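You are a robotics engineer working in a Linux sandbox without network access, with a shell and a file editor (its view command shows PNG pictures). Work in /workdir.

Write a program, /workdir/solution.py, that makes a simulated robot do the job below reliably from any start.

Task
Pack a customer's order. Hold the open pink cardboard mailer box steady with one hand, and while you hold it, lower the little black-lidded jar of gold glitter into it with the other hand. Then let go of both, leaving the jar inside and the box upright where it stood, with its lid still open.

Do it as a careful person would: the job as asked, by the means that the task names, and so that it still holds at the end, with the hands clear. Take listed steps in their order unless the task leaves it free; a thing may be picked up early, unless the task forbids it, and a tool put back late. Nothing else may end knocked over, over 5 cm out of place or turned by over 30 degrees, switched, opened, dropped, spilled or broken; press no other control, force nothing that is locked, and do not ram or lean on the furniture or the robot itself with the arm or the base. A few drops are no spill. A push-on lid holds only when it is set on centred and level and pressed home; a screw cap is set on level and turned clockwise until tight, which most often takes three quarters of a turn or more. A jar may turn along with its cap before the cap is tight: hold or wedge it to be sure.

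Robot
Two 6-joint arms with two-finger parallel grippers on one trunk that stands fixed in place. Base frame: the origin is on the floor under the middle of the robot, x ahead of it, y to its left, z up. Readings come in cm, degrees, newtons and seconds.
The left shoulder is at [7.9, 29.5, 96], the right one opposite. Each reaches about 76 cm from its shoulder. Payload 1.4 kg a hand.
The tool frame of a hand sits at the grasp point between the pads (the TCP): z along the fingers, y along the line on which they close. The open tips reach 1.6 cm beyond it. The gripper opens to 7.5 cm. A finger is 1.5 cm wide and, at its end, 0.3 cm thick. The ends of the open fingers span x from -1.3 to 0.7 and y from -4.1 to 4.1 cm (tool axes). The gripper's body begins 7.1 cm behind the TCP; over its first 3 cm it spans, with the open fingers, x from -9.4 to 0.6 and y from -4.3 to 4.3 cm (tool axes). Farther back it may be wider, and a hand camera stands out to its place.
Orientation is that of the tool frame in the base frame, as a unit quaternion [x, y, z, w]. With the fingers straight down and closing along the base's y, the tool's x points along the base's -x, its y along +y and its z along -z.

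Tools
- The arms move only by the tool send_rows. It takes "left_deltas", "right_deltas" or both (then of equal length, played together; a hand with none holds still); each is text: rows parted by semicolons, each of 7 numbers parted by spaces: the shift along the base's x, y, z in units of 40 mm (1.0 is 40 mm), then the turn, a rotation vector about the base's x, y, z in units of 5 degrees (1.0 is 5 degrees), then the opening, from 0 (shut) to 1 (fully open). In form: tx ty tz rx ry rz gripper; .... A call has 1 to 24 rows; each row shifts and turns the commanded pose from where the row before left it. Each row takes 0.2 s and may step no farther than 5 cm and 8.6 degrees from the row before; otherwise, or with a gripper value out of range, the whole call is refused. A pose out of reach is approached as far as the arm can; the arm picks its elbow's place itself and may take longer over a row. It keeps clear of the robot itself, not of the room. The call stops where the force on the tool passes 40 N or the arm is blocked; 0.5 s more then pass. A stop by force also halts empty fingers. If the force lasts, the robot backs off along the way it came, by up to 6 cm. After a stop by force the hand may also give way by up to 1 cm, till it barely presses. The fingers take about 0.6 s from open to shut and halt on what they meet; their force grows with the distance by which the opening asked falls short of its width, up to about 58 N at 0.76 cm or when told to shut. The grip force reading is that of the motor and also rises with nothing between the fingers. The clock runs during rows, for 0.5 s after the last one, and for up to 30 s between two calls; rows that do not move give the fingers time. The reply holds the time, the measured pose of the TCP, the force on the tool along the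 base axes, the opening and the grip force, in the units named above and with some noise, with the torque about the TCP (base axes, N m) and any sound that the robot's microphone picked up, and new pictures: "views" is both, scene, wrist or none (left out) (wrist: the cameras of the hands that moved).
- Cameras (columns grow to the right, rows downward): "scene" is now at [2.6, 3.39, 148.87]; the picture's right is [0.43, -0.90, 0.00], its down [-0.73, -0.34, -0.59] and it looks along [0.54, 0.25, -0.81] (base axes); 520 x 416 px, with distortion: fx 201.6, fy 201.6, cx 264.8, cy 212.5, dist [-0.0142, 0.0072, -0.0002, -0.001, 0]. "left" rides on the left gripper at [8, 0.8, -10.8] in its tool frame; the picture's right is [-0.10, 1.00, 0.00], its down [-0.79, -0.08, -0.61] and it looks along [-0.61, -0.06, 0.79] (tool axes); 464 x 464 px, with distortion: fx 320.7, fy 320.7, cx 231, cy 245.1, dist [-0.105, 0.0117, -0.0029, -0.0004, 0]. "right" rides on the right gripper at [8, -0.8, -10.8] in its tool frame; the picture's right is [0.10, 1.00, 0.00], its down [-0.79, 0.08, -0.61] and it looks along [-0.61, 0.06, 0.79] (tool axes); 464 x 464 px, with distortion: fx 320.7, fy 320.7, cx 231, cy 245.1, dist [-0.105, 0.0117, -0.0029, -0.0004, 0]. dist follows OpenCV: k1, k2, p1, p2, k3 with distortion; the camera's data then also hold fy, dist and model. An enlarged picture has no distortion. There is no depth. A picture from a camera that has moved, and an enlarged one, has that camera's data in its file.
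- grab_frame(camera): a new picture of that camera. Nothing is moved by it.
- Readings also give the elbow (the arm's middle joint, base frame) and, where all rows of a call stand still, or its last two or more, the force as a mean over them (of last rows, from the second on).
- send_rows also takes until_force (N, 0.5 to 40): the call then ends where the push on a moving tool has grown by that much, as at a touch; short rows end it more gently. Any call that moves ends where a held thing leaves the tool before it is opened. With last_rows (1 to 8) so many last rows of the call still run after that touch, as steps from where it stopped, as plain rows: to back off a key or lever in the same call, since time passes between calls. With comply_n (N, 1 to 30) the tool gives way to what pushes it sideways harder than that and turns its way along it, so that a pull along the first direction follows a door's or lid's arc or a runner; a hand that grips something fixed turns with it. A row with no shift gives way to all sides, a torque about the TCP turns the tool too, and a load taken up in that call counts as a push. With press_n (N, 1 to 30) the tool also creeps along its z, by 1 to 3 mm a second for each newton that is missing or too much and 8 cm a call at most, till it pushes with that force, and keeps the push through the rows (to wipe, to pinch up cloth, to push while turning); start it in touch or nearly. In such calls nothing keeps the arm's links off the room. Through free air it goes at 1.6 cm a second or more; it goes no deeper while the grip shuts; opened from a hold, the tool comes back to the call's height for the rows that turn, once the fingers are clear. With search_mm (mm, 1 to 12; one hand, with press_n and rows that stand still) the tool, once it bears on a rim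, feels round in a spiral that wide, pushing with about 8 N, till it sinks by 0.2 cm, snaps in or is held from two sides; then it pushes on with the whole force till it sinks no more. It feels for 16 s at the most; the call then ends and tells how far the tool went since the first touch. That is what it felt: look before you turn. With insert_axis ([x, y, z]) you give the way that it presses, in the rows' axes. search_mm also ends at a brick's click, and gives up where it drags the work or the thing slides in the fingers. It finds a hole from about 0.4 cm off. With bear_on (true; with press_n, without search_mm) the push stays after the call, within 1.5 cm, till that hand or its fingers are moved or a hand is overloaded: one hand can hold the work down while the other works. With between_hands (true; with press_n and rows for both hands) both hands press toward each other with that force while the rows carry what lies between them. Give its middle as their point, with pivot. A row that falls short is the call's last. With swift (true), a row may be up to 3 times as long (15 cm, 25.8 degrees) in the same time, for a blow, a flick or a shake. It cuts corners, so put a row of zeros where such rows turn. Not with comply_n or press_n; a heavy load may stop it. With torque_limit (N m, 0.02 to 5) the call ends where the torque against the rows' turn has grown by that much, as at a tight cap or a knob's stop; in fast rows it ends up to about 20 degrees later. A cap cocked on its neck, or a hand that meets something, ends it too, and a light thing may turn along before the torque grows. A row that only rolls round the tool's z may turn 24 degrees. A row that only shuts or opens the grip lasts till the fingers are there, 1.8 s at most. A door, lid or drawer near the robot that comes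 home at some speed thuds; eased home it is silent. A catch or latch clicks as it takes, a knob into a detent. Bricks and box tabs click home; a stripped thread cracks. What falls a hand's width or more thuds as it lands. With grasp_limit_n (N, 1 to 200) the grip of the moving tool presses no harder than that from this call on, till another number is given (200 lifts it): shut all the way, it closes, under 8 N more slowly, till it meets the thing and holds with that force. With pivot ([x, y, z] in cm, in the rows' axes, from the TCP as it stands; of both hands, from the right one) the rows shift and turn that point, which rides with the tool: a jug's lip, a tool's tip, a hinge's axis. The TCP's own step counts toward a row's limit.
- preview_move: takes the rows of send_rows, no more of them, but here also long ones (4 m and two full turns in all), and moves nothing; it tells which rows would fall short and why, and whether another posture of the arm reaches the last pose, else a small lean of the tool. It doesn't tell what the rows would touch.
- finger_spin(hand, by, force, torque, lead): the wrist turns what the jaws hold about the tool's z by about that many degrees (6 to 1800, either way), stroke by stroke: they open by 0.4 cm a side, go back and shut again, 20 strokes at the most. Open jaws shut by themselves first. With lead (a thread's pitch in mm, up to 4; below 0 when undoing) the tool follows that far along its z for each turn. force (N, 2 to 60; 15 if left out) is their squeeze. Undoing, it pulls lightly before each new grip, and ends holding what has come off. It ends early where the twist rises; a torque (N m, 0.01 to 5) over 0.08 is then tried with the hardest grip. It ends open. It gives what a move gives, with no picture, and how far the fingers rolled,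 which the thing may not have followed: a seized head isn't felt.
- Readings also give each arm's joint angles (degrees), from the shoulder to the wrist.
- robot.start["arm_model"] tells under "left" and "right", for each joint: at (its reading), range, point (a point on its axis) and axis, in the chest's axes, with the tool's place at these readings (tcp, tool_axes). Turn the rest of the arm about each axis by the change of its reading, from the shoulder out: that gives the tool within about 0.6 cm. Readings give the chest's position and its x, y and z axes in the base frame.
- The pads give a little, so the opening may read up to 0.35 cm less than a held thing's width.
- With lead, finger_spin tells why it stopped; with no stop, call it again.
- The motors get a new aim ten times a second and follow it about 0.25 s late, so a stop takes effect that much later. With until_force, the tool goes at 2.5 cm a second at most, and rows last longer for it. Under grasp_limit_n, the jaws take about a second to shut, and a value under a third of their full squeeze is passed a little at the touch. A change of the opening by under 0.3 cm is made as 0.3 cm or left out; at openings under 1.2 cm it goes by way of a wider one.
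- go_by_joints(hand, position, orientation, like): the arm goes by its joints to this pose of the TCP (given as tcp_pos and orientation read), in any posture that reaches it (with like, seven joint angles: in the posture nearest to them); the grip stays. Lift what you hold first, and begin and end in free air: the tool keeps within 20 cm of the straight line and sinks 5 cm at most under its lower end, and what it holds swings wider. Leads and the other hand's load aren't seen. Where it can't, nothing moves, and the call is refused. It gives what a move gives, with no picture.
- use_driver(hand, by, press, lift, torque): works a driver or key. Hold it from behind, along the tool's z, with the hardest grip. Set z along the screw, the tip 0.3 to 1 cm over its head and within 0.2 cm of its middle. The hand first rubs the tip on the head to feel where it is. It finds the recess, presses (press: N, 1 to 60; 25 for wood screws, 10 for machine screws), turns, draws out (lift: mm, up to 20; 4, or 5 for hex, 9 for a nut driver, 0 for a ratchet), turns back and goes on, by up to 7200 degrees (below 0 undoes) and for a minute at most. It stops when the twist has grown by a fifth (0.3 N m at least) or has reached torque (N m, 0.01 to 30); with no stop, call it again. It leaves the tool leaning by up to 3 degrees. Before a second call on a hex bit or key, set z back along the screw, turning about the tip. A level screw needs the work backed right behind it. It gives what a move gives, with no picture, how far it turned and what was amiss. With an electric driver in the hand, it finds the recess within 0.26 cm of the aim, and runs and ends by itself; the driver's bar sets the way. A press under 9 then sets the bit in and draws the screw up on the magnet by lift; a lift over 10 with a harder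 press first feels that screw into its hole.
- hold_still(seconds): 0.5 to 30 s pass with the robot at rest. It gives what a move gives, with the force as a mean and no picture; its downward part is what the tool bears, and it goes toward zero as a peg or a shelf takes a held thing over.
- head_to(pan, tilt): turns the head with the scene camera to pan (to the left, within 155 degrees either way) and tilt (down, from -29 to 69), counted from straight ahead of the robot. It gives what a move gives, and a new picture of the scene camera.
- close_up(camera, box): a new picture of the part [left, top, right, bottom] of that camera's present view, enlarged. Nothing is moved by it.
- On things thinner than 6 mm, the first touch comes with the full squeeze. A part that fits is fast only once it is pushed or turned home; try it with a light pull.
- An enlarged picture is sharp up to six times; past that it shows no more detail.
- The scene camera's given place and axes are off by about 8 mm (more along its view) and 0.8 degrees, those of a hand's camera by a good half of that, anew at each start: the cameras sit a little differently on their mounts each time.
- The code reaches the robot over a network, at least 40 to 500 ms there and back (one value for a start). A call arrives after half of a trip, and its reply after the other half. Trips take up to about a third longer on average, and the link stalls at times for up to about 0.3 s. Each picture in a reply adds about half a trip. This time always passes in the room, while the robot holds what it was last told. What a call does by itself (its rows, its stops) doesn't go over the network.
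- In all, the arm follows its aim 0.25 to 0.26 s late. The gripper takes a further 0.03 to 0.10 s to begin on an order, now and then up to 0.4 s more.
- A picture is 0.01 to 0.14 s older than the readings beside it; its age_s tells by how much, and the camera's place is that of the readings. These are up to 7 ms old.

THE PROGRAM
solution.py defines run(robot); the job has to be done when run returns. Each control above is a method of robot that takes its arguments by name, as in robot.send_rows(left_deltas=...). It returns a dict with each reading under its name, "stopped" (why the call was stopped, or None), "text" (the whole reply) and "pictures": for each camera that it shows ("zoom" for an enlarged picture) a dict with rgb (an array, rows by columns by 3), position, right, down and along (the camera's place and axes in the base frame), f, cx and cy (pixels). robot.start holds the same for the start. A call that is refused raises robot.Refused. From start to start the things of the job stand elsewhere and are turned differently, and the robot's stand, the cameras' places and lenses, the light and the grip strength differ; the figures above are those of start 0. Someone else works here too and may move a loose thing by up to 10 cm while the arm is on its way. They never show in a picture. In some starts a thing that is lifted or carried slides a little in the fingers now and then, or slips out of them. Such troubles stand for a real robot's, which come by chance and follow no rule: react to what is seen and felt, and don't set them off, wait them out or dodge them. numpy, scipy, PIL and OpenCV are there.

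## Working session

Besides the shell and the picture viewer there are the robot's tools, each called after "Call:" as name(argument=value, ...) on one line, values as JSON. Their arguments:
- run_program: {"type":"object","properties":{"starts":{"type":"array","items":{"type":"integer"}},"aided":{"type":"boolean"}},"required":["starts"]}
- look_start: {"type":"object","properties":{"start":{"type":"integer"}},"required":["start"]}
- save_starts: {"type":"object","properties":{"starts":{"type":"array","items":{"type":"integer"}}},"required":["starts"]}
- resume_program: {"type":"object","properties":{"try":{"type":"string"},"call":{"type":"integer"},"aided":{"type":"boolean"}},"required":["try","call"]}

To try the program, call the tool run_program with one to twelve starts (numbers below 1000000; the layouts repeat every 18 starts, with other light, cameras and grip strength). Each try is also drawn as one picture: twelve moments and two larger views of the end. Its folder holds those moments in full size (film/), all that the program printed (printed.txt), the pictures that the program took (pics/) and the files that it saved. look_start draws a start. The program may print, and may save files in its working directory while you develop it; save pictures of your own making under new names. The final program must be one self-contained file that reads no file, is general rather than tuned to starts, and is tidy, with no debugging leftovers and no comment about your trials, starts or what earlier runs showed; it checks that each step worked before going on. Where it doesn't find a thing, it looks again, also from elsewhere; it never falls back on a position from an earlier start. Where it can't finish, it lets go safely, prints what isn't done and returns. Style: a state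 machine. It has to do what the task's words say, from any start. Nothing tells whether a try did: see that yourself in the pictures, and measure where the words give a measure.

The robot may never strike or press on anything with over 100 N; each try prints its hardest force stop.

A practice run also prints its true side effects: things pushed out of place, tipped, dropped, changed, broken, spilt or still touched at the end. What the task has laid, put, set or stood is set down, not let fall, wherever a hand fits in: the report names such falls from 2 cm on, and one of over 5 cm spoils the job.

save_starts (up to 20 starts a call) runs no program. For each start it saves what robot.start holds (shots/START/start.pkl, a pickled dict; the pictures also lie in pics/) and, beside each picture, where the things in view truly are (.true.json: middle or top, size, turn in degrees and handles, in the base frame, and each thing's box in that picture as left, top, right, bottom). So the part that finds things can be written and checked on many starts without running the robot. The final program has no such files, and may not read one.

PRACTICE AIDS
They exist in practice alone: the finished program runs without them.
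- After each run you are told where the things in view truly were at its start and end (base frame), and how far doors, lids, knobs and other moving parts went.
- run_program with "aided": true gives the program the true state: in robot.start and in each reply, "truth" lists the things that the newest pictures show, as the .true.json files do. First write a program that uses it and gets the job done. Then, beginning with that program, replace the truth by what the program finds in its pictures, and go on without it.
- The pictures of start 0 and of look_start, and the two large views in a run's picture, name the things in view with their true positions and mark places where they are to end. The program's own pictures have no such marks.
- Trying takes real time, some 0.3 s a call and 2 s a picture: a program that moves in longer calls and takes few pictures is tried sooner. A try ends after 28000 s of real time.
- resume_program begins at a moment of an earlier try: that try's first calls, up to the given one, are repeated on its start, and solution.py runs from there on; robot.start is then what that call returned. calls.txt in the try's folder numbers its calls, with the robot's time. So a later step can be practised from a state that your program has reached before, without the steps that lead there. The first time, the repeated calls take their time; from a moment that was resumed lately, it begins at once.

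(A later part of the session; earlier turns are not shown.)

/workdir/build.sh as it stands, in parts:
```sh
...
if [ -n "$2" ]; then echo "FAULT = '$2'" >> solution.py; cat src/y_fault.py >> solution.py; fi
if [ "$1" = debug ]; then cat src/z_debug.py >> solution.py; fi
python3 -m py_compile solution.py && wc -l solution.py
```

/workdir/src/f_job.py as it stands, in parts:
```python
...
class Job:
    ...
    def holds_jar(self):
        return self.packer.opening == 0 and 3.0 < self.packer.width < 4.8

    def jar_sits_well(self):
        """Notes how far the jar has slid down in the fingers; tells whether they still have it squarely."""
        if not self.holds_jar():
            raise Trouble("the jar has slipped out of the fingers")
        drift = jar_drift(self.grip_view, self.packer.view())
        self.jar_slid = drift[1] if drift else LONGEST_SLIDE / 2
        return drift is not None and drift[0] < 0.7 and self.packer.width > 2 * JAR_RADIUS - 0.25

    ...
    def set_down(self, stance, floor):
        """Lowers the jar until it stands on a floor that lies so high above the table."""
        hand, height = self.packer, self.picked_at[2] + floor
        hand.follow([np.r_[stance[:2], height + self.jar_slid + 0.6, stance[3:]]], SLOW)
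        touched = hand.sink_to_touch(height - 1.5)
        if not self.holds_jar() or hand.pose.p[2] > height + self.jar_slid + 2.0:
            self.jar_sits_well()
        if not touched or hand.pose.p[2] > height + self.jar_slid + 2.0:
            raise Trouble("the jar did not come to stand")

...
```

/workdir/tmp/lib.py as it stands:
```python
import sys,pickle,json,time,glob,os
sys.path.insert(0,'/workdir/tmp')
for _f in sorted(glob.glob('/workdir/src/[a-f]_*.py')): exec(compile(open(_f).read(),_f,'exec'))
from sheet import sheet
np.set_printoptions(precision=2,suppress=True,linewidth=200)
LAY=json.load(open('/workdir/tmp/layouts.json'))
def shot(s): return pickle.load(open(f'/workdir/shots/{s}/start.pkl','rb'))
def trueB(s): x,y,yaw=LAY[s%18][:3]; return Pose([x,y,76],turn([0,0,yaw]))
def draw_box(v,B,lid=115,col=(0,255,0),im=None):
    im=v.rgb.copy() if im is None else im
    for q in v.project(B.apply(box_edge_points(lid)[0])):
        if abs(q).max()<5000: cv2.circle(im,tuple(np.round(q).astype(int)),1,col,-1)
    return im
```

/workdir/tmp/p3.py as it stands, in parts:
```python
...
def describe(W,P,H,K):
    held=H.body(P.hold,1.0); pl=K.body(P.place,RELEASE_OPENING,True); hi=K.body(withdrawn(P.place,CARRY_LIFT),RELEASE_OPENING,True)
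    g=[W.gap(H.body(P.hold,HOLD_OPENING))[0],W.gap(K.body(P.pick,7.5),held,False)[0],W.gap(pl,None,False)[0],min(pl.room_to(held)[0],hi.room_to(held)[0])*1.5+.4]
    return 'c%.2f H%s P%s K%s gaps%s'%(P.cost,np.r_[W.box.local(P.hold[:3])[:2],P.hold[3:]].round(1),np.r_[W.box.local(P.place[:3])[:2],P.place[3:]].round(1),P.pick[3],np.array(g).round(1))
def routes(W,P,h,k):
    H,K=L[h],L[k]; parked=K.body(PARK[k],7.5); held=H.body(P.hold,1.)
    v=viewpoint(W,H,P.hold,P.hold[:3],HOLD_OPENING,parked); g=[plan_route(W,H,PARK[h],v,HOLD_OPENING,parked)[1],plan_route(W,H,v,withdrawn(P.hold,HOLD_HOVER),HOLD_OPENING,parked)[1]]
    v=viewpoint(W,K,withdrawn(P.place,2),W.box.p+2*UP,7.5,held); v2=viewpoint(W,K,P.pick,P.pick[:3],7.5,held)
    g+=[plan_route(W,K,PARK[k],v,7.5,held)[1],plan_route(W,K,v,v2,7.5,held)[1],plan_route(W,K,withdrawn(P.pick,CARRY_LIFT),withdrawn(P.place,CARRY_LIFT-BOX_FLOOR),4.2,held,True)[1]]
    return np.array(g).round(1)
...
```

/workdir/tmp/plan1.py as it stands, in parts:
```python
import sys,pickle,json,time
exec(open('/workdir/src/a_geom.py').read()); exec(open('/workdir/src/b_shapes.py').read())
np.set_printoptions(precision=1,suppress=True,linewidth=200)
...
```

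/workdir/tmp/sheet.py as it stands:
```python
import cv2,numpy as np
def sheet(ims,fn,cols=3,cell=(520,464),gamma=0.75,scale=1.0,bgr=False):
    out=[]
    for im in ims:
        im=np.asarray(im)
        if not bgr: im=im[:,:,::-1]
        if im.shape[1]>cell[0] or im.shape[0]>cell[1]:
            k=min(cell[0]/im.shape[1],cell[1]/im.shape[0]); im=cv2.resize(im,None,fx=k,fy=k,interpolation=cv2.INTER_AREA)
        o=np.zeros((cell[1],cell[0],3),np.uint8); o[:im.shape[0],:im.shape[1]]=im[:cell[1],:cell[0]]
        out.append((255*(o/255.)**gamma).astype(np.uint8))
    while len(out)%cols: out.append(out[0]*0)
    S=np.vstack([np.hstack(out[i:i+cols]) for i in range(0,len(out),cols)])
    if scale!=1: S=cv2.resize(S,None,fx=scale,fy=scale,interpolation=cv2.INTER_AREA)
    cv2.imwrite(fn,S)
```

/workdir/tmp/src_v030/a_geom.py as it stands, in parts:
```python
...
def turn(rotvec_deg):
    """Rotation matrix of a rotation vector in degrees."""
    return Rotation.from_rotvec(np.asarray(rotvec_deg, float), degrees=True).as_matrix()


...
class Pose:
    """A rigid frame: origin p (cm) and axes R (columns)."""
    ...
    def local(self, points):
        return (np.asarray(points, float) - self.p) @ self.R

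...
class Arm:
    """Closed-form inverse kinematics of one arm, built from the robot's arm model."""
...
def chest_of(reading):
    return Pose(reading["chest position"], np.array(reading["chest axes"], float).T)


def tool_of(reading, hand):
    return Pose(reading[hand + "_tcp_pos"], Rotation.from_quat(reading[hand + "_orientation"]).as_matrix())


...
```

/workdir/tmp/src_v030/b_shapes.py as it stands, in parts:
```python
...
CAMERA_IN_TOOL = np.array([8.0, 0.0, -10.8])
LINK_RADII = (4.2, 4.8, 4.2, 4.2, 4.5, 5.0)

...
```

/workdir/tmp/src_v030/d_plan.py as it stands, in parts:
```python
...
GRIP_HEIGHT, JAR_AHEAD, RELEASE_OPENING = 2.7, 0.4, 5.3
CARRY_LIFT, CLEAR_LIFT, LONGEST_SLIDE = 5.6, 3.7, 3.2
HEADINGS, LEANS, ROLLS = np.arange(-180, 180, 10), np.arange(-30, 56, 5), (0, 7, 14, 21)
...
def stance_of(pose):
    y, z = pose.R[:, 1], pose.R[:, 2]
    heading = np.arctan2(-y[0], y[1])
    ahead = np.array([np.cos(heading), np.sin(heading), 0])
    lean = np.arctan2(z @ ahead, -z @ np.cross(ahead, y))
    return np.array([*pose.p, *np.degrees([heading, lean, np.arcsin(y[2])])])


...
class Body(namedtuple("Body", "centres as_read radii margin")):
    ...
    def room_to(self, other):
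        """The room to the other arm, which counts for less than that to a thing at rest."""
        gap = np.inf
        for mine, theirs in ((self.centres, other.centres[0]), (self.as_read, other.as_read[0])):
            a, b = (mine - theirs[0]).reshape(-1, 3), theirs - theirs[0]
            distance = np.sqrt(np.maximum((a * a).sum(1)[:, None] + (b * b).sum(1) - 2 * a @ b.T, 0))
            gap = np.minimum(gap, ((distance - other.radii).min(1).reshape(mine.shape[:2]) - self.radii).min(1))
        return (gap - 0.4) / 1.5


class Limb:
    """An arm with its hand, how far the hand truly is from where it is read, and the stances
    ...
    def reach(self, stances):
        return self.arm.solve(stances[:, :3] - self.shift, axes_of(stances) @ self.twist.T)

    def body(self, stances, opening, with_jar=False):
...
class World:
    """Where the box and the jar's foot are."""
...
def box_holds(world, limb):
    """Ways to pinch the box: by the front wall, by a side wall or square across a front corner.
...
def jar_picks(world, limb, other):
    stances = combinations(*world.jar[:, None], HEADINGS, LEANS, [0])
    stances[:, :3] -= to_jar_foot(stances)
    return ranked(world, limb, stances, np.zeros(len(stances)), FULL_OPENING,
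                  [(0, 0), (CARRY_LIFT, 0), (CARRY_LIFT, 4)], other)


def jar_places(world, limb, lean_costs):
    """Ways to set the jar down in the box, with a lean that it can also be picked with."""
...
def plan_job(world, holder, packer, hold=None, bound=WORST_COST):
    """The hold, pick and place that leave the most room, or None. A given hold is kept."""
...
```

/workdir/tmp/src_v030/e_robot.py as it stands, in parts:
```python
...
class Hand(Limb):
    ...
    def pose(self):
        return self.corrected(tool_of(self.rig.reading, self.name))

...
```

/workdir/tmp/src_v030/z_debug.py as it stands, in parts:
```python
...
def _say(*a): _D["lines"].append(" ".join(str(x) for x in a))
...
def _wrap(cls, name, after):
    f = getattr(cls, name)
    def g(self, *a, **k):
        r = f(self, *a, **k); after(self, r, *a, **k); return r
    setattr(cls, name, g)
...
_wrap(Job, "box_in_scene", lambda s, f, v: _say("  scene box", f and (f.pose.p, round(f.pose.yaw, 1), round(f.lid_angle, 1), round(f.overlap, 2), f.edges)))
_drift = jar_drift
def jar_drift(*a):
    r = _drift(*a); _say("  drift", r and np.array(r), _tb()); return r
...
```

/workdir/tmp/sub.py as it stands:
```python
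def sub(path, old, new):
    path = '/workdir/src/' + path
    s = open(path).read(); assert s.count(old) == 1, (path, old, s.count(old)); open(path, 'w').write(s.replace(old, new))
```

Call:
resume_program(try="033_start245", call=22)

```text
start 245: the program ran to its end; ended at 49 s after 5 calls; force stops 0; side effects: mailer is still touched; picture: runs/034_start245/film.png
truly, at the start (base frame, cm): mailer box middle [48.1, 16.4, 78.0], turned -140.0 degrees; glitter jar middle [54.0, -3.0, 77.6], turned -90.0 degrees; mailer lid middle [54.3, 21.6, 85.9], turned to 115.0 degrees (shut 0.0, open 115.0); lid middle [54.0, -3.0, 79.1], turned -90.0 degrees
truly, at the end (base frame, cm): mailer box middle [48.1, 16.4, 78.0], turned -140.0 degrees; glitter jar middle [54.0, -3.0, 77.6], turned -90.0 degrees; mailer lid middle [54.3, 21.6, 85.9], turned to 115.0 degrees (shut 0.0, open 115.0); lid middle [54.0, -3.0, 79.1], turned -90.0 degrees; kitchen scale tare button middle [67.4, 15.5, 77.9], slid to -0.0 (shut 0.0, open 0.2); kitchen scale middle [76.0, 21.0, 76.9], turned -90.0 degrees; vanilla oil bottle middle [79.0, 41.0, 80.6], turned -81.0 degrees; lid middle [79.0, 41.0, 84.9], turned -81.0 degrees; mixing tub middle [76.0, -20.0, 79.9], turned -76.0 degrees; cherry oil bottle middle [78.0, 49.0, 80.6], turned -89.0 degrees; lid middle [78.0, 49.0, 84.9], turned -89.0 degrees
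truly, parts that move: mailer lid turns from 0 (shut) to 115 (open) degrees: 115 at the start, 115 to 115 on the way, 115 at the end; kitchen scale tare button slides from 0 (shut) to 2 (open) mm: -0 at the start, -0 to -0 on the way, -0 at the end
[46.66  7.25 94.05] [49.83 14.65 85.21]
{'stopped': None, 'text': 'right hand would fall short: row 1 (row 1: the arm would meet the other arm; short by 9.8 cm and 18.0 degrees; another posture of the arm reaches the last pose)', 'right hand would fall short': 'row 1 (row 1: the arm would meet the other arm; short by 9.8 cm and 18.0 degrees; another posture of the arm reaches the last pose)'}
{'stopped': None, 'text': 'right hand would fall short: row 1, 2, 3, 4, 5 (row 1: the arm would meet the other arm; short by 9.8 cm and 18.0 degrees; no clear posture reaches the last pose from here; it does with the tool turned by [14.0, -1.0, 6.0] degrees about the base axes)', 'right hand would fall short': 'row 1, 2, 3, 4, 5 (row 1: the arm would meet the other arm; short by 9.8 cm and 18.0 degrees; no clear posture reaches the last pose from here; it does with the tool turned by [14.0, -1.0, 6.0] degrees about the base axes)'}
{'stopped': None, 'text': 'right hand would fall short: row 1 (row 1: the arm would meet the other arm; short by 15.3 cm and 19.0 degrees; no clear posture reaches the last pose from here; it does with the tool turned by [14.0, -1.0, 6.0] degrees about the base axes)', 'right hand would fall short': 'row 1 (row 1: the arm would meet the other arm; short by 15.3 cm and 19.0 degrees; no clear posture reaches the last pose from here; it does with the tool turned by [14.0, -1.0, 6.0] degrees about the base axes)'}
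{'stopped': None, 'text': 'right hand would fall short: row 1, 2 (row 1: the arm would meet the other arm; short by 9.8 cm and 18.0 degrees; another posture of the arm reaches the last pose)', 'right hand would fall short': 'row 1, 2 (row 1: the arm would meet the other arm; short by 9.8 cm and 18.0 degrees; another posture of the arm reaches the last pose)'}
47.0 49.2
```

```bash
cd /workdir && cat > tmp/g1.py <<'EOF'
exec(open('/workdir/tmp/lib.py').read())
d0=shot(0); L={h:Limb(Arm(d0['arm_model'][h],chest_of(d0))) for h in ('left','right')}
def gaps(r,tag):
    B={h:L[h].body(stance_of(tool_of(r,h)),r[h+'_grip_width']) for h in L}
    a,b=B['left'],B['right']; D=np.linalg.norm(a.as_read[0][:,None]-b.as_read[0][None],axis=2)-a.radii[:,None]-b.radii[None]
    out=[]
    for k in np.argsort(D.ravel())[:3]:
        i,j=np.unravel_index(k,D.shape); out.append('%.1f L%d%s R%d%s'%(D[i,j],i-len(a.radii),tool_of(r,'left').local(a.as_read[0][i]).round(0),j-len(b.radii),tool_of(r,'right').local(b.as_read[0][j]).round(0)))
    print(tag,*out,sep='  ')
for run,ns in (('033_start245',(44,47)),('022_start137',None),('030_start227',None),('030_start218',None),('033_start249',None)):
    Lg=pickle.load(open(f'/workdir/runs/{run}/log.pkl','rb'))
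    es=[e for e in Lg if (e['n'] in ns if ns else e['state']=='lower_jar')]
    for e in es[-2:]: gaps(e['r'],f"{run} {e['n']}")
Lg=pickle.load(open(f'/workdir/runs/033_start245/log.pkl','rb')); r=[e for e in Lg if e['n']==44][0]['r']
print({k:r[k] for k in r if 'elbow' in k or 'joint' in k or 'tcp' in k})
for h in L: print(h,L[h].reach(stance_of(tool_of(r,h))[None])[0][0])
EOF
python3 tmp/g1.py; grep -B3 -A3 "would meet" runs/022_start137/trace.txt | cut -c1-170
```

```text
033_start245 44  1.3 L-6[ -7.  -4. -17.] R-21[-3.  3. -8.]  1.4 L-6[ -7.  -4. -17.] R-15[ -4.  -0. -12.]  1.4 L-6[ -7.  -4. -17.] R-17[-0.  3. -7.]
033_start245 47  1.3 L-6[ -7.  -4. -17.] R-21[-3.  3. -7.]  1.3 L-6[ -7.  -4. -17.] R-15[ -4.   0. -12.]  1.5 L-6[ -7.  -4. -17.] R-17[-0.  3. -7.]
022_start137 42  2.1 L-32[-8. -3. -7.] R-35[-2.  3. -6.]  2.2 L-32[-8. -3. -7.] R-45[-2.  3. -4.]  2.2 L-32[-8. -3. -7.] R-33[-0.  3. -6.]
022_start137 45  1.0 L-32[-8. -3. -8.] R-37[-4.  3. -6.]  1.2 L-32[-8. -3. -8.] R-21[-3.  3. -7.]  1.2 L-32[-8. -3. -8.] R-25[-6.  3. -8.]
030_start227 41  2.8 L-41[-8.  1. -6.] R-33[-0.  3. -6.]  3.2 L-41[-8.  1. -6.] R-35[-2.  3. -6.]  3.3 L-41[-8.  1. -6.] R-17[-0.  3. -7.]
030_start227 46  2.1 L-41[-8.  1. -6.] R-35[-2.  3. -6.]  2.2 L-41[-8.  1. -6.] R-21[-3.  3. -7.]  2.2 L-41[-8.  1. -6.] R-17[-0.  3. -8.]
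030_start218 36  3.3 L-29[-8.  3. -8.] R-37[-4.  3. -6.]  3.5 L-29[-8.  3. -8.] R-35[-2.  3. -6.]  3.6 L-29[-8.  3. -8.] R-39[-6.  3. -6.]
030_start218 39  2.6 L-29[-8.  3. -8.] R-25[-6.  3. -8.]  2.9 L-29[-8.  3. -8.] R-39[-6.  3. -6.]  3.0 L-29[-8.  3. -8.] R-37[-4.  3. -6.]
033_start249 41  2.2 L-41[-8.  1. -6.] R-17[-0.  3. -7.]  2.3 L-29[-8.  3. -8.] R-17[-0.  3. -7.]  2.3 L-29[-8.  3. -8.] R-33[-0.  3. -6.]
033_start249 45  1.2 L-41[-8.  1. -6.] R-17[-0.  3. -7.]  2.0 L-39[-6.  1. -6.] R-17[-0.  3. -7.]  2.0 L-29[-8.  3. -8.] R-17[-0.  3. -7.]
{'left_tcp_pos': [42.88, 22.27, 79.46], 'left_joint angles': [22.7, 24.4, 0.0, 127.4, 3.2, 126.4, 52.4], 'left_elbow': [17.89, 25.0, 119.99], 'right_tcp_pos': [49.83, 14.65, 85.21], 'right_joint angles': [44.4, 66.0, 0.0, 37.5, 38.8, 85.8, 0.6], 'right_elbow': [24.69, -11.69, 106.68], "right joints allow a turn about the tool's z of": [70.0, 0.0]}
left [[  7.86  29.22  95.98]
 [ 17.89  25.04 120.05]
 [ 33.46  18.55 101.29]
 [ 36.36  17.34  94.6 ]]
right [[  7.43 -28.62  95.98]
 [ 24.69 -11.73 106.64]
 [ 42.73   5.91 106.87]
 [ 45.96   9.08 101.02]]
  #46 76.1s r n=5 d=[ 0.07 -0.1  -2.14] r=[ 0.1  0.  -0.8]  -> [49.83 16.02 80.13] w=4.08 g=19 F=[0. 0. 2.] 
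  #47 77.3s r n=3 d=[ 0.   0.  -0.6] r=[0. 0. 0.]  -> [49.72 15.85 79.39] w=4.08 g=19 F=[2. 1. 1.] 
  #48 78.3s r n=3 d=[ 0.   0.  -0.6] r=[0. 0. 0.]  -> [49.72 15.86 79.39] w=4.08 g=20 F=[1. 0. 0.] 
     ! right hand out of reach, approached as far as the arm can: row 2 (row 2: the arm would meet the other arm; short by 0.3 cm and 0.0 degrees)
RELEASE_JAR 78s truth box [48.1, 16.5, 78.0] -140.0/0 jar [50.5, 15.7, 78.0]/1
  #49 79.4s r n=1 d=[0. 0. 0.] r=[0. 0. 0.]  -> [49.72 15.84 79.38] w=5.28 g=0 F=[-3. -1.  0.] 
  #51 81.0s r n=4 d=[0.  0.  1.3] r=[-0.2 -0.3  0. ]  -> [49.63 15.64 79.76] w=5.28 g=0 F=[-3. -3. -1.] 
```

```bash
cd /workdir && python3 - <<'EOF'
exec(open('/workdir/tmp/sub.py').read())
sub('d_plan.py', "LONGEST_SLIDE = 5.6, 3.7, 3.2", "LONGEST_SLIDE = 5.6, 3.7, 3.0")
sub('d_plan.py', "return (gap - 0.4) / 1.5", "return (gap - 0.9) / 1.1")
sub('b_shapes.py', "LINK_RADII = (4.2,", "LINK_RADII = (4.6,")
sub('f_job.py', '''        if not self.holds_jar() or hand.pose.p[2] > height + self.jar_slid + 2.0:
            self.jar_sits_well()
        if not touched or hand.pose.p[2] > height + self.jar_slid + 2.0:
''', '''        short = hand.pose.p[2] - height - LONGEST_SLIDE / 2
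        if not self.holds_jar() or short > self.jar_slid:
            self.jar_sits_well()
        if not touched or short > self.jar_slid:
''')
sub('z_debug.py', "_drift = jar_drift\n", "_wrap(Job, 'set_down', lambda s, r, st, fl: _say('  residual %.2f' % (s.packer.pose.p[2] - s.picked_at[2] - fl - s.jar_slid)))\n_drift = jar_drift\n")
EOF
sed -i 's/\*1.5+.4\]/*1.1+.9]/' tmp/p3.py; python3 tmp/p3.py 2>&1 | cut -c1-150
```

```text
0 c0.23 H[ 1.8 -7.9  8.  15.   0. ] P[ 0.  4. 90. 40.  0.] K90.0 gaps[2.5 3.7 1.2 3. ] [3.7 2.3 4.4 4.  1.7] 4.4 1.0
1 c0.22 H[ -0.9  -7.9 -35.   35.    0. ] P[-0.  4. 50. 40.  0.] K90.0 gaps[2.5 2.8 1.3 3.5] [5.1 3.1 3.9 4.4 2.5] 3.2 0.4
2 c0.69 H[  5.3  -4.8 -23.   55.   -0. ] P[-1.   2.6 90.  35.   0. ] K90.0 gaps[0.6 5.  1.2 2.2] [3.  2.2 2.2 2.8 1.6] 15.2 2.1
3 c0.83 H[   4.7    7.6 -101.    40.    14. ] P[ 0. -4. 30. 45.  0.] K30.0 gaps[1.2 2.4 1.1 2.8] [3.  2.6 3.6 4.1 1.7] 3.3 0.4
4 c0.44 H[  5.3   3.6 -69.   50.    0. ] P[  0.  -4. 100.  40.   0.] K90.0 gaps[1.6 3.7 0.9 2.6] [4.7 3.3 2.2 2.5 1.7] 1.7 1.0
5 c0.22 H[ 1.8 -7.9 -9.  20.   0. ] P[ 0.  4. 80. 45.  0.] K90.0 gaps[2.4 2.4 1.3 4.1] [6.  3.1 3.7 4.3 1.9] 3.7 0.5
6 c0.40 H[  0.9  -7.9 -24.   25.    0. ] P[ 0.   3.3 60.  50.   0. ] K60.0 gaps[2.5 1.1 1.1 4.2] [5.3 3.  1.8 3.  2.1] 2.2 1.2
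7 c0.62 H[  4.8   7.5 -55.   40.    0. ] P[ 0. -4. 70. 45.  0.] K70.0 gaps[1.4 2.4 0.8 4.5] [3.8 2.8 4.3 4.3 1.7] 0.5 0.3
8 c0.43 H[  5.3   3.6 -64.   50.    0. ] P[ -0.  -4. 110.  45.   0.] K90.0 gaps[1.6 2.4 1.  3. ] [4.7 3.3 1.6 2.6 1.1] 1.5 2.8
9 c0.38 H[  5.3   3.6 -99.   50.    0. ] P[-0. -4. 80. 45.  0.] K80.0 gaps[1.6 2.4 1.2 2.6] [4.7 3.3 3.8 4.3 1.7] 6.8 0.2
10 c0.82 H[   4.7    7.6 -113.    40.    14. ] P[ 0. -4. 20. 45.  0.] K20.0 gaps[1.2 2.4 1.2 2.7] [4.1 2.6 3.8 4.2 2.2] 8.8 0.7
11 c0.79 H[  5.3  -4.8 -50.   55.   -0. ] P[-0.   2.6 60.  40.   0. ] K60.0 gaps[0.6 3.7 1.  1.9] [2.8 3.4 3.8 4.3 1.3] 7.0 1.2
12 c0.39 H[ -2.7   7.9   6.  -20.    0. ] P[  0.  -4. 100.  40.   0.] K100.0 gaps[0.9 3.3 1.3 3.8] [2.2 2.2 3.9 4.  1.7] 6.7 2.0
13 c0.19 H[ 0.9 -7.9 -9.  30.   0. ] P[ 0.  4. 80. 40.  0.] K80.0 gaps[2.5 3.7 1.4 3.5] [5.2 3.2 4.  3.9 1.7] 3.4 0.2
14 c0.45 H[ 0.9 -7.9  6.  20.   0. ] P[-0.   3.3 70.  45.   0. ] K70.0 gaps[2.5 2.4 0.9 2.2] [6.  2.2 4.8 4.3 1.7] 2.2 1.0
15 c0.80 H[  4.8  -7.3 -55.   50.   -0. ] P[ 2.   3.3 80.  30.   0. ] K80.0 gaps[1.2 5.3 0.9 1.8] [3.7 2.8 4.7 4.6 1.1] 9.8 1.3
16 c0.47 H[  4.9   7.3 -78.   45.    0. ] P[-0. -4. 60. 40.  0.] K60.0 gaps[1.4 3.7 1.3 3.5] [3.3 2.8 4.1 4.2 1.7] 1.9 0.4
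17 c0.46 H[  4.9   7.3 -65.   45.    0. ] P[-0.  -4.6 70.  35.   0. ] K70.0 gaps[1.4 5.  1.3 3.6] [4.  2.8 4.  4.4 1.7] 3.5 0.4
```

```bash
cd /workdir && cat tmp/p5.py; python3 -c "
import json
for i,l in enumerate(json.load(open('tmp/layouts.json'))): print(i,l)"
```

```text
exec(open('/workdir/tmp/p3.py').read().split("if __name__")[0])
for s in range(18):
    W=World(trueB(s),115,np.r_[LAY[s][3:],76.]); P=plan_job(W,L['left'],L['right'])
    h,k='right','left'; o=L[k].body(P.hold,1.); t=W.box.p+BOX_RIM*UP
    c,st=lookout(W,L[h],t,o); cam=stance_pose(st).apply(CAMERA_IN_TOOL)
    v=viewpoint(W,L[h],withdrawn(P.place,2),W.box.p+2*UP,7.5,o)
    print(s,st.round(0),'d%.0f g%.1f r%.1f'%(np.linalg.norm(cam-t),W.gap(L[h].body(st,7.5),o)[0],plan_route(W,L[h],PARK[h],st,7.5,o)[1]),v.round(0),'r%.1f'%plan_route(W,L[h],st,v,7.5,o)[1],'direct %.1f'%plan_route(W,L[h],PARK[h],v,7.5,o)[1],flush=True)
0 [38.0, 14.9, -172.0, 49.0, -8.0]
1 [45.9, 10.2, 145.0, 54.0, -8.0]
2 [42.2, 13.4, -113.0, 49.0, -8.0]
3 [50.6, 14.1, -56.0, 59.0, -13.0]
4 [44.6, 13.9, 21.0, 54.0, -8.0]
5 [43.2, 10.8, 171.0, 54.0, -3.0]
6 [53.5, 20.2, 156.0, 54.0, -8.0]
7 [56.5, 11.5, -10.0, 59.0, -8.0]
8 [46.1, 9.7, 26.0, 54.0, -8.0]
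9 [38.5, 7.2, -9.0, 49.0, -13.0]
10 [46.4, 9.8, -68.0, 54.0, -8.0]
11 [48.1, 16.4, -140.0, 54.0, -3.0]
12 [37.4, 3.3, 6.0, 49.0, -8.0]
13 [45.6, 18.0, 171.0, 49.0, -8.0]
14 [55.1, 12.1, -174.0, 54.0, -3.0]
15 [47.5, 8.5, -100.0, 49.0, -8.0]
16 [45.5, -10.7, -33.0, 32.5, -36.8]
17 [48.9, 17.3, -20.0, 54.0, -13.0]
```

```bash
cd /workdir && cat > tmp/p6.py <<'EOF'
exec(open('/workdir/tmp/p3.py').read().split("if __name__")[0])
g=np.random.default_rng(int(sys.argv[1]))
for i in range(int(sys.argv[2])):
    st=g.choice([-5,0,5],2); c=np.array([g.uniform(42,55),g.uniform(5,21)])+st; yaw=g.uniform(-180,180); jar=np.array([54,-8])+st
    B=Pose([*c,76],turn([0,0,yaw])); x,y,_=B.local([*jar,76])
    if abs(y)<12 and -15<x<10: continue
    W=World(B,115,np.r_[jar,76.]); h,k='left','right'
    P=plan_job(W,L[h],L[k]); Q=plan_job(W,L[k],L[h],bound=P.cost-.2 if P else 3)
    if Q: P,h,k=Q,k,h
    print('%5.1f %5.1f %5.0f'%(*c,yaw),jar,h[0],P and describe(W,P,L[h],L[k]),P and routes(W,P,h,k),flush=True)
EOF
export OMP_NUM_THREADS=1 OPENBLAS_NUM_THREADS=1; (timeout 550 python3 tmp/p6.py 1 70 > tmp/p6a.txt &  timeout 550 python3 tmp/p6.py 2 70 > tmp/p6b.txt; wait); cat tmp/p6a.txt tmp/p6b.txt | wc -l; cat tmp/p6a.txt tmp/p6b.txt | grep -vE " c0\.[0-8]" | sort -k3 -n | cut -c1-170
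```

```text
133
 53.0  25.0  -172 [54 -3] l None None
 55.5  19.7  -168 [59 -3] l c1.19 H[-0.  -7.9 12.3 25.   0. ] P[ 1.   3.3 50.  50.   0. ] K50.0 gaps[2.4 1.1 0.2 2. ] [4.7 2.2 4.1 4.  0.8]
 56.9  11.2  -134 [ 59 -13] l c0.95 H[  4.8  -7.3 -88.7  50.   -0. ] P[ 2.   3.3 50.  45.   0. ] K50.0 gaps[1.2 2.4 0.6 2.1] [4.2 2.8 4.9 4.2 1.5]
 47.8  23.2  -121 [59 -3] l c1.12 H[  4.8  -7.3 -75.8  50.   -0. ] P[ 1.   3.3 60.  50.   0. ] K60.0 gaps[1.2 1.1 0.6 1.9] [4.2 2.8 1.9 2.7 1.1]
 55.9  16.3  -113 [59 -3] l None None
 57.0   6.0  -113 [59 -8] l c0.94 H[  4.8  -7.3 -68.5  50.   -0. ] P[ 2.   3.3 70.  45.   0. ] K70.0 gaps[1.2 2.4 0.6 2.1] [4.1 2.8 3.4 3.5 0.8]
 57.0  11.5  -109 [59 -8] l c1.31 H[  4.8  -7.3 -64.4  50.   -0. ] P[ 2.  4. 60. 50.  0.] K60.0 gaps[1.2 1.1 0.3 2.3] [4.1 2.8 2.3 2.8 0.8]
 59.5  11.0  -105 [59 -3] l None None
 54.6  15.1   -92 [ 54 -13] l None None
 45.9  16.0   -86 [ 54 -13] l c0.96 H[ 2.7  7.9 94.4  0.  -0. ] P[-0.  -2.6 40.  50.   0. ] K40.0 gaps[0.9 1.1 0.9 1.8] [2.4 1.1 2.6 3.3 1.3]
 52.2   3.3   -86 [ 59 -13] l c1.05 H[  4.9  -7.2 -40.6  55.   -0. ] P[ 1.   3.3 80.  40.   0. ] K70.0 gaps[0.6 3.7 0.9 1.9] [3.7 2.9 2.  2.5 1.2]
 53.1  14.5   -86 [54 -8] l c1.89 H[  3.6   7.9  93.6  -5.  -14. ] P[ 0.  -3.3 40.  50.   0. ] K40.0 gaps[0.6 1.1 0.4 1.2] [2.  1.4 3.8 4.2 0.4]
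 56.5  24.5   -83 [59 -3] l None None
 56.4  18.7   -80 [59 -3] l None None
 50.9  14.8   -77 [59 -8] l c1.06 H[  3.6   7.9 102.8  -5.   -7. ] P[-0.  -3.3 40.  50.   0. ] K40.0 gaps[0.8 1.1 0.7 2.2] [1.8 0.8 3.3 3.4 1.9]
 49.1   2.9   -70 [ 59 -13] l c1.00 H[   4.6    7.7 -114.6   40.    21. ] P[-0. -4. 20. 45.  0.] K20.0 gaps[1.  2.4 1.2 2.3] [3.2 1.4 3.1 3.1 1.8]
 59.8  12.1   -50 [ 59 -13] l None None
 58.9  16.0     0 [59 -8] l None None
 54.5  19.9     2 [59 -3] l None None
 52.5  18.2    17 [54 -8] l c1.03 H[  5.3   3.6 -73.2  50.    0. ] P[ 1.  -3.3 70.  50.   0. ] K70.0 gaps[1.6 1.1 0.4 3.1] [4.7 3.3 2.9 3.2 0.3]
 47.3  25.6    38 [54 -3] l None None
 52.1  13.5    40 [54 -8] l None None
 37.7  25.6    41 [49 -3] l c0.90 H[  5.3   3.6 -48.7  50.    0. ] P[ 1.  -2.6 90.  50.   0. ] K90.0 gaps[1.6 1.1 0.5 2.3] [4.6 3.3 1.2 2.6 1.6]
 44.9  22.9    47 [49 -3] l None None
 47.6  18.9    48 [54 -8] l None None
 55.7  11.8    48 [59 -8] l None None
 42.0  14.5    62 [ 54 -13] l c0.97 H[  4.8  -7.4 -73.5  50.    0. ] P[ 1.   2.6 20.  45.   0. ] K20.0 gaps[1.2 2.4 0.8 1.9] [ 4.2  2.8  1.   1.7 -0.6]
 54.7  15.0    69 [59 -8] l c1.11 H[  4.8  -7.4 -65.6  50.    0. ] P[ 1.   2.6 20.  50.   0. ] K20.0 gaps[1.2 1.1 0.5 2.4] [4.2 2.8 1.9 2.7 0.9]
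 54.7  15.0    70 [54 -8] l c1.10 H[  4.8  -7.4 -65.3  50.    0. ] P[ 1.   2.6 20.  50.   0. ] K20.0 gaps[1.2 1.1 0.5 2.4] [4.2 2.8 1.9 2.8 1. ]
 59.0   7.5    70 [ 59 -13] l c1.47 H[  4.8  -7.3 -65.2  55.    7. ] P[ 1.   2.6 20.  45.   0. ] K20.0 gaps[0.7 2.4 0.9 1.3] [3.8 2.  1.7 3.4 0.9]
```

```bash
cd /workdir && cat > tmp/p7.py <<'EOF'
exec(open('/workdir/tmp/p3.py').read().split("if __name__")[0])
import re
HARD=[]
for l in open('tmp/p6a.txt').read().split('\n')+open('tmp/p6b.txt').read().split('\n'):
    if 'None' in l: HARD.append([float(v) for v in re.findall(r'-?\d+\.?\d*',l)[:5]])
HARD.sort(key=lambda h:h[2])
def world_of(h): return World(Pose([h[0],h[1],76],turn([0,0,h[2]])),115,np.r_[h[3:],76.])
if __name__=='__main__':
  for hd in HARD:
    W=world_of(hd); out=[]
    for h,k in (('left','right'),('right','left')):
        holds,hc=box_holds(W,L[h]); picks,pc=jar_picks(W,L[k],None)
        lc={lean: pc[picks[:,4]==lean].min() for lean in np.unique(picks[:,4])}
        places,plc=jar_places(W,L[k],lc) if lc else ([],[])
        out.append('%s: holds %d picks %d leans %s places %d'%(h[0],len(holds),len(picks),(min(lc),max(lc)) if lc else None,len(places)))
    print(hd,*out,sep=' | ',flush=True)
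EOF
python3 tmp/p7.py | sed 's/np.float64//g'
```

```text
[53.0, 25.0, -172.0, 54.0, -3.0] | l: holds 1291 picks 95 leans ((-30.0), (50.0)) places 0 | r: holds 3 picks 56 leans ((-30.0), (50.0)) places 2947
[55.9, 16.3, -113.0, 59.0, -3.0] | l: holds 666 picks 46 leans ((30.0), (50.0)) places 53 | r: holds 61 picks 22 leans ((35.0), (50.0)) places 1441
[59.5, 11.0, -105.0, 59.0, -3.0] | l: holds 344 picks 46 leans ((30.0), (50.0)) places 86 | r: holds 72 picks 19 leans ((35.0), (50.0)) places 922
[54.6, 15.1, -92.0, 54.0, -13.0] | l: holds 522 picks 182 leans ((-30.0), (50.0)) places 180 | r: holds 109 picks 16 leans ((40.0), (50.0)) places 789
[56.5, 24.5, -83.0, 59.0, -3.0] | l: holds 534 picks 46 leans ((30.0), (50.0)) places 0 | r: holds 0 picks 27 leans ((35.0), (50.0)) places 1151
[56.4, 18.7, -80.0, 59.0, -3.0] | l: holds 450 picks 46 leans ((30.0), (50.0)) places 13 | r: holds 21 picks 22 leans ((35.0), (50.0)) places 981
[59.8, 12.1, -50.0, 59.0, -13.0] | l: holds 209 picks 88 leans ((-30.0), (50.0)) places 106 | r: holds 67 picks 2 leans ((50.0), (50.0)) places 82
[58.9, 16.0, 0.0, 59.0, -8.0] | l: holds 197 picks 67 leans ((-30.0), (50.0)) places 0 | r: holds 5 picks 10 leans ((45.0), (50.0)) places 117
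[54.5, 19.9, 2.0, 59.0, -3.0] | l: holds 662 picks 46 leans ((30.0), (50.0)) places 0 | r: holds 6 picks 19 leans ((35.0), (50.0)) places 669
[47.3, 25.6, 38.0, 54.0, -3.0] | l: holds 744 picks 95 leans ((-30.0), (50.0)) places 0 | r: holds 0 picks 52 leans ((-30.0), (50.0)) places 1297
[52.1, 13.5, 40.0, 54.0, -8.0] | l: holds 506 picks 117 leans ((-30.0), (50.0)) places 0 | r: holds 2 picks 19 leans ((35.0), (50.0)) places 999
[44.9, 22.9, 47.0, 49.0, -3.0] | l: holds 785 picks 177 leans ((-30.0), (50.0)) places 0 | r: holds 0 picks 83 leans ((-30.0), (50.0)) places 2501
[47.6, 18.9, 48.0, 54.0, -8.0] | l: holds 725 picks 133 leans ((-30.0), (50.0)) places 0 | r: holds 0 picks 27 leans ((35.0), (50.0)) places 1177
[55.7, 11.8, 48.0, 59.0, -8.0] | l: holds 405 picks 59 leans ((-30.0), (50.0)) places 0 | r: holds 1 picks 2 leans ((50.0), (50.0)) places 164
```

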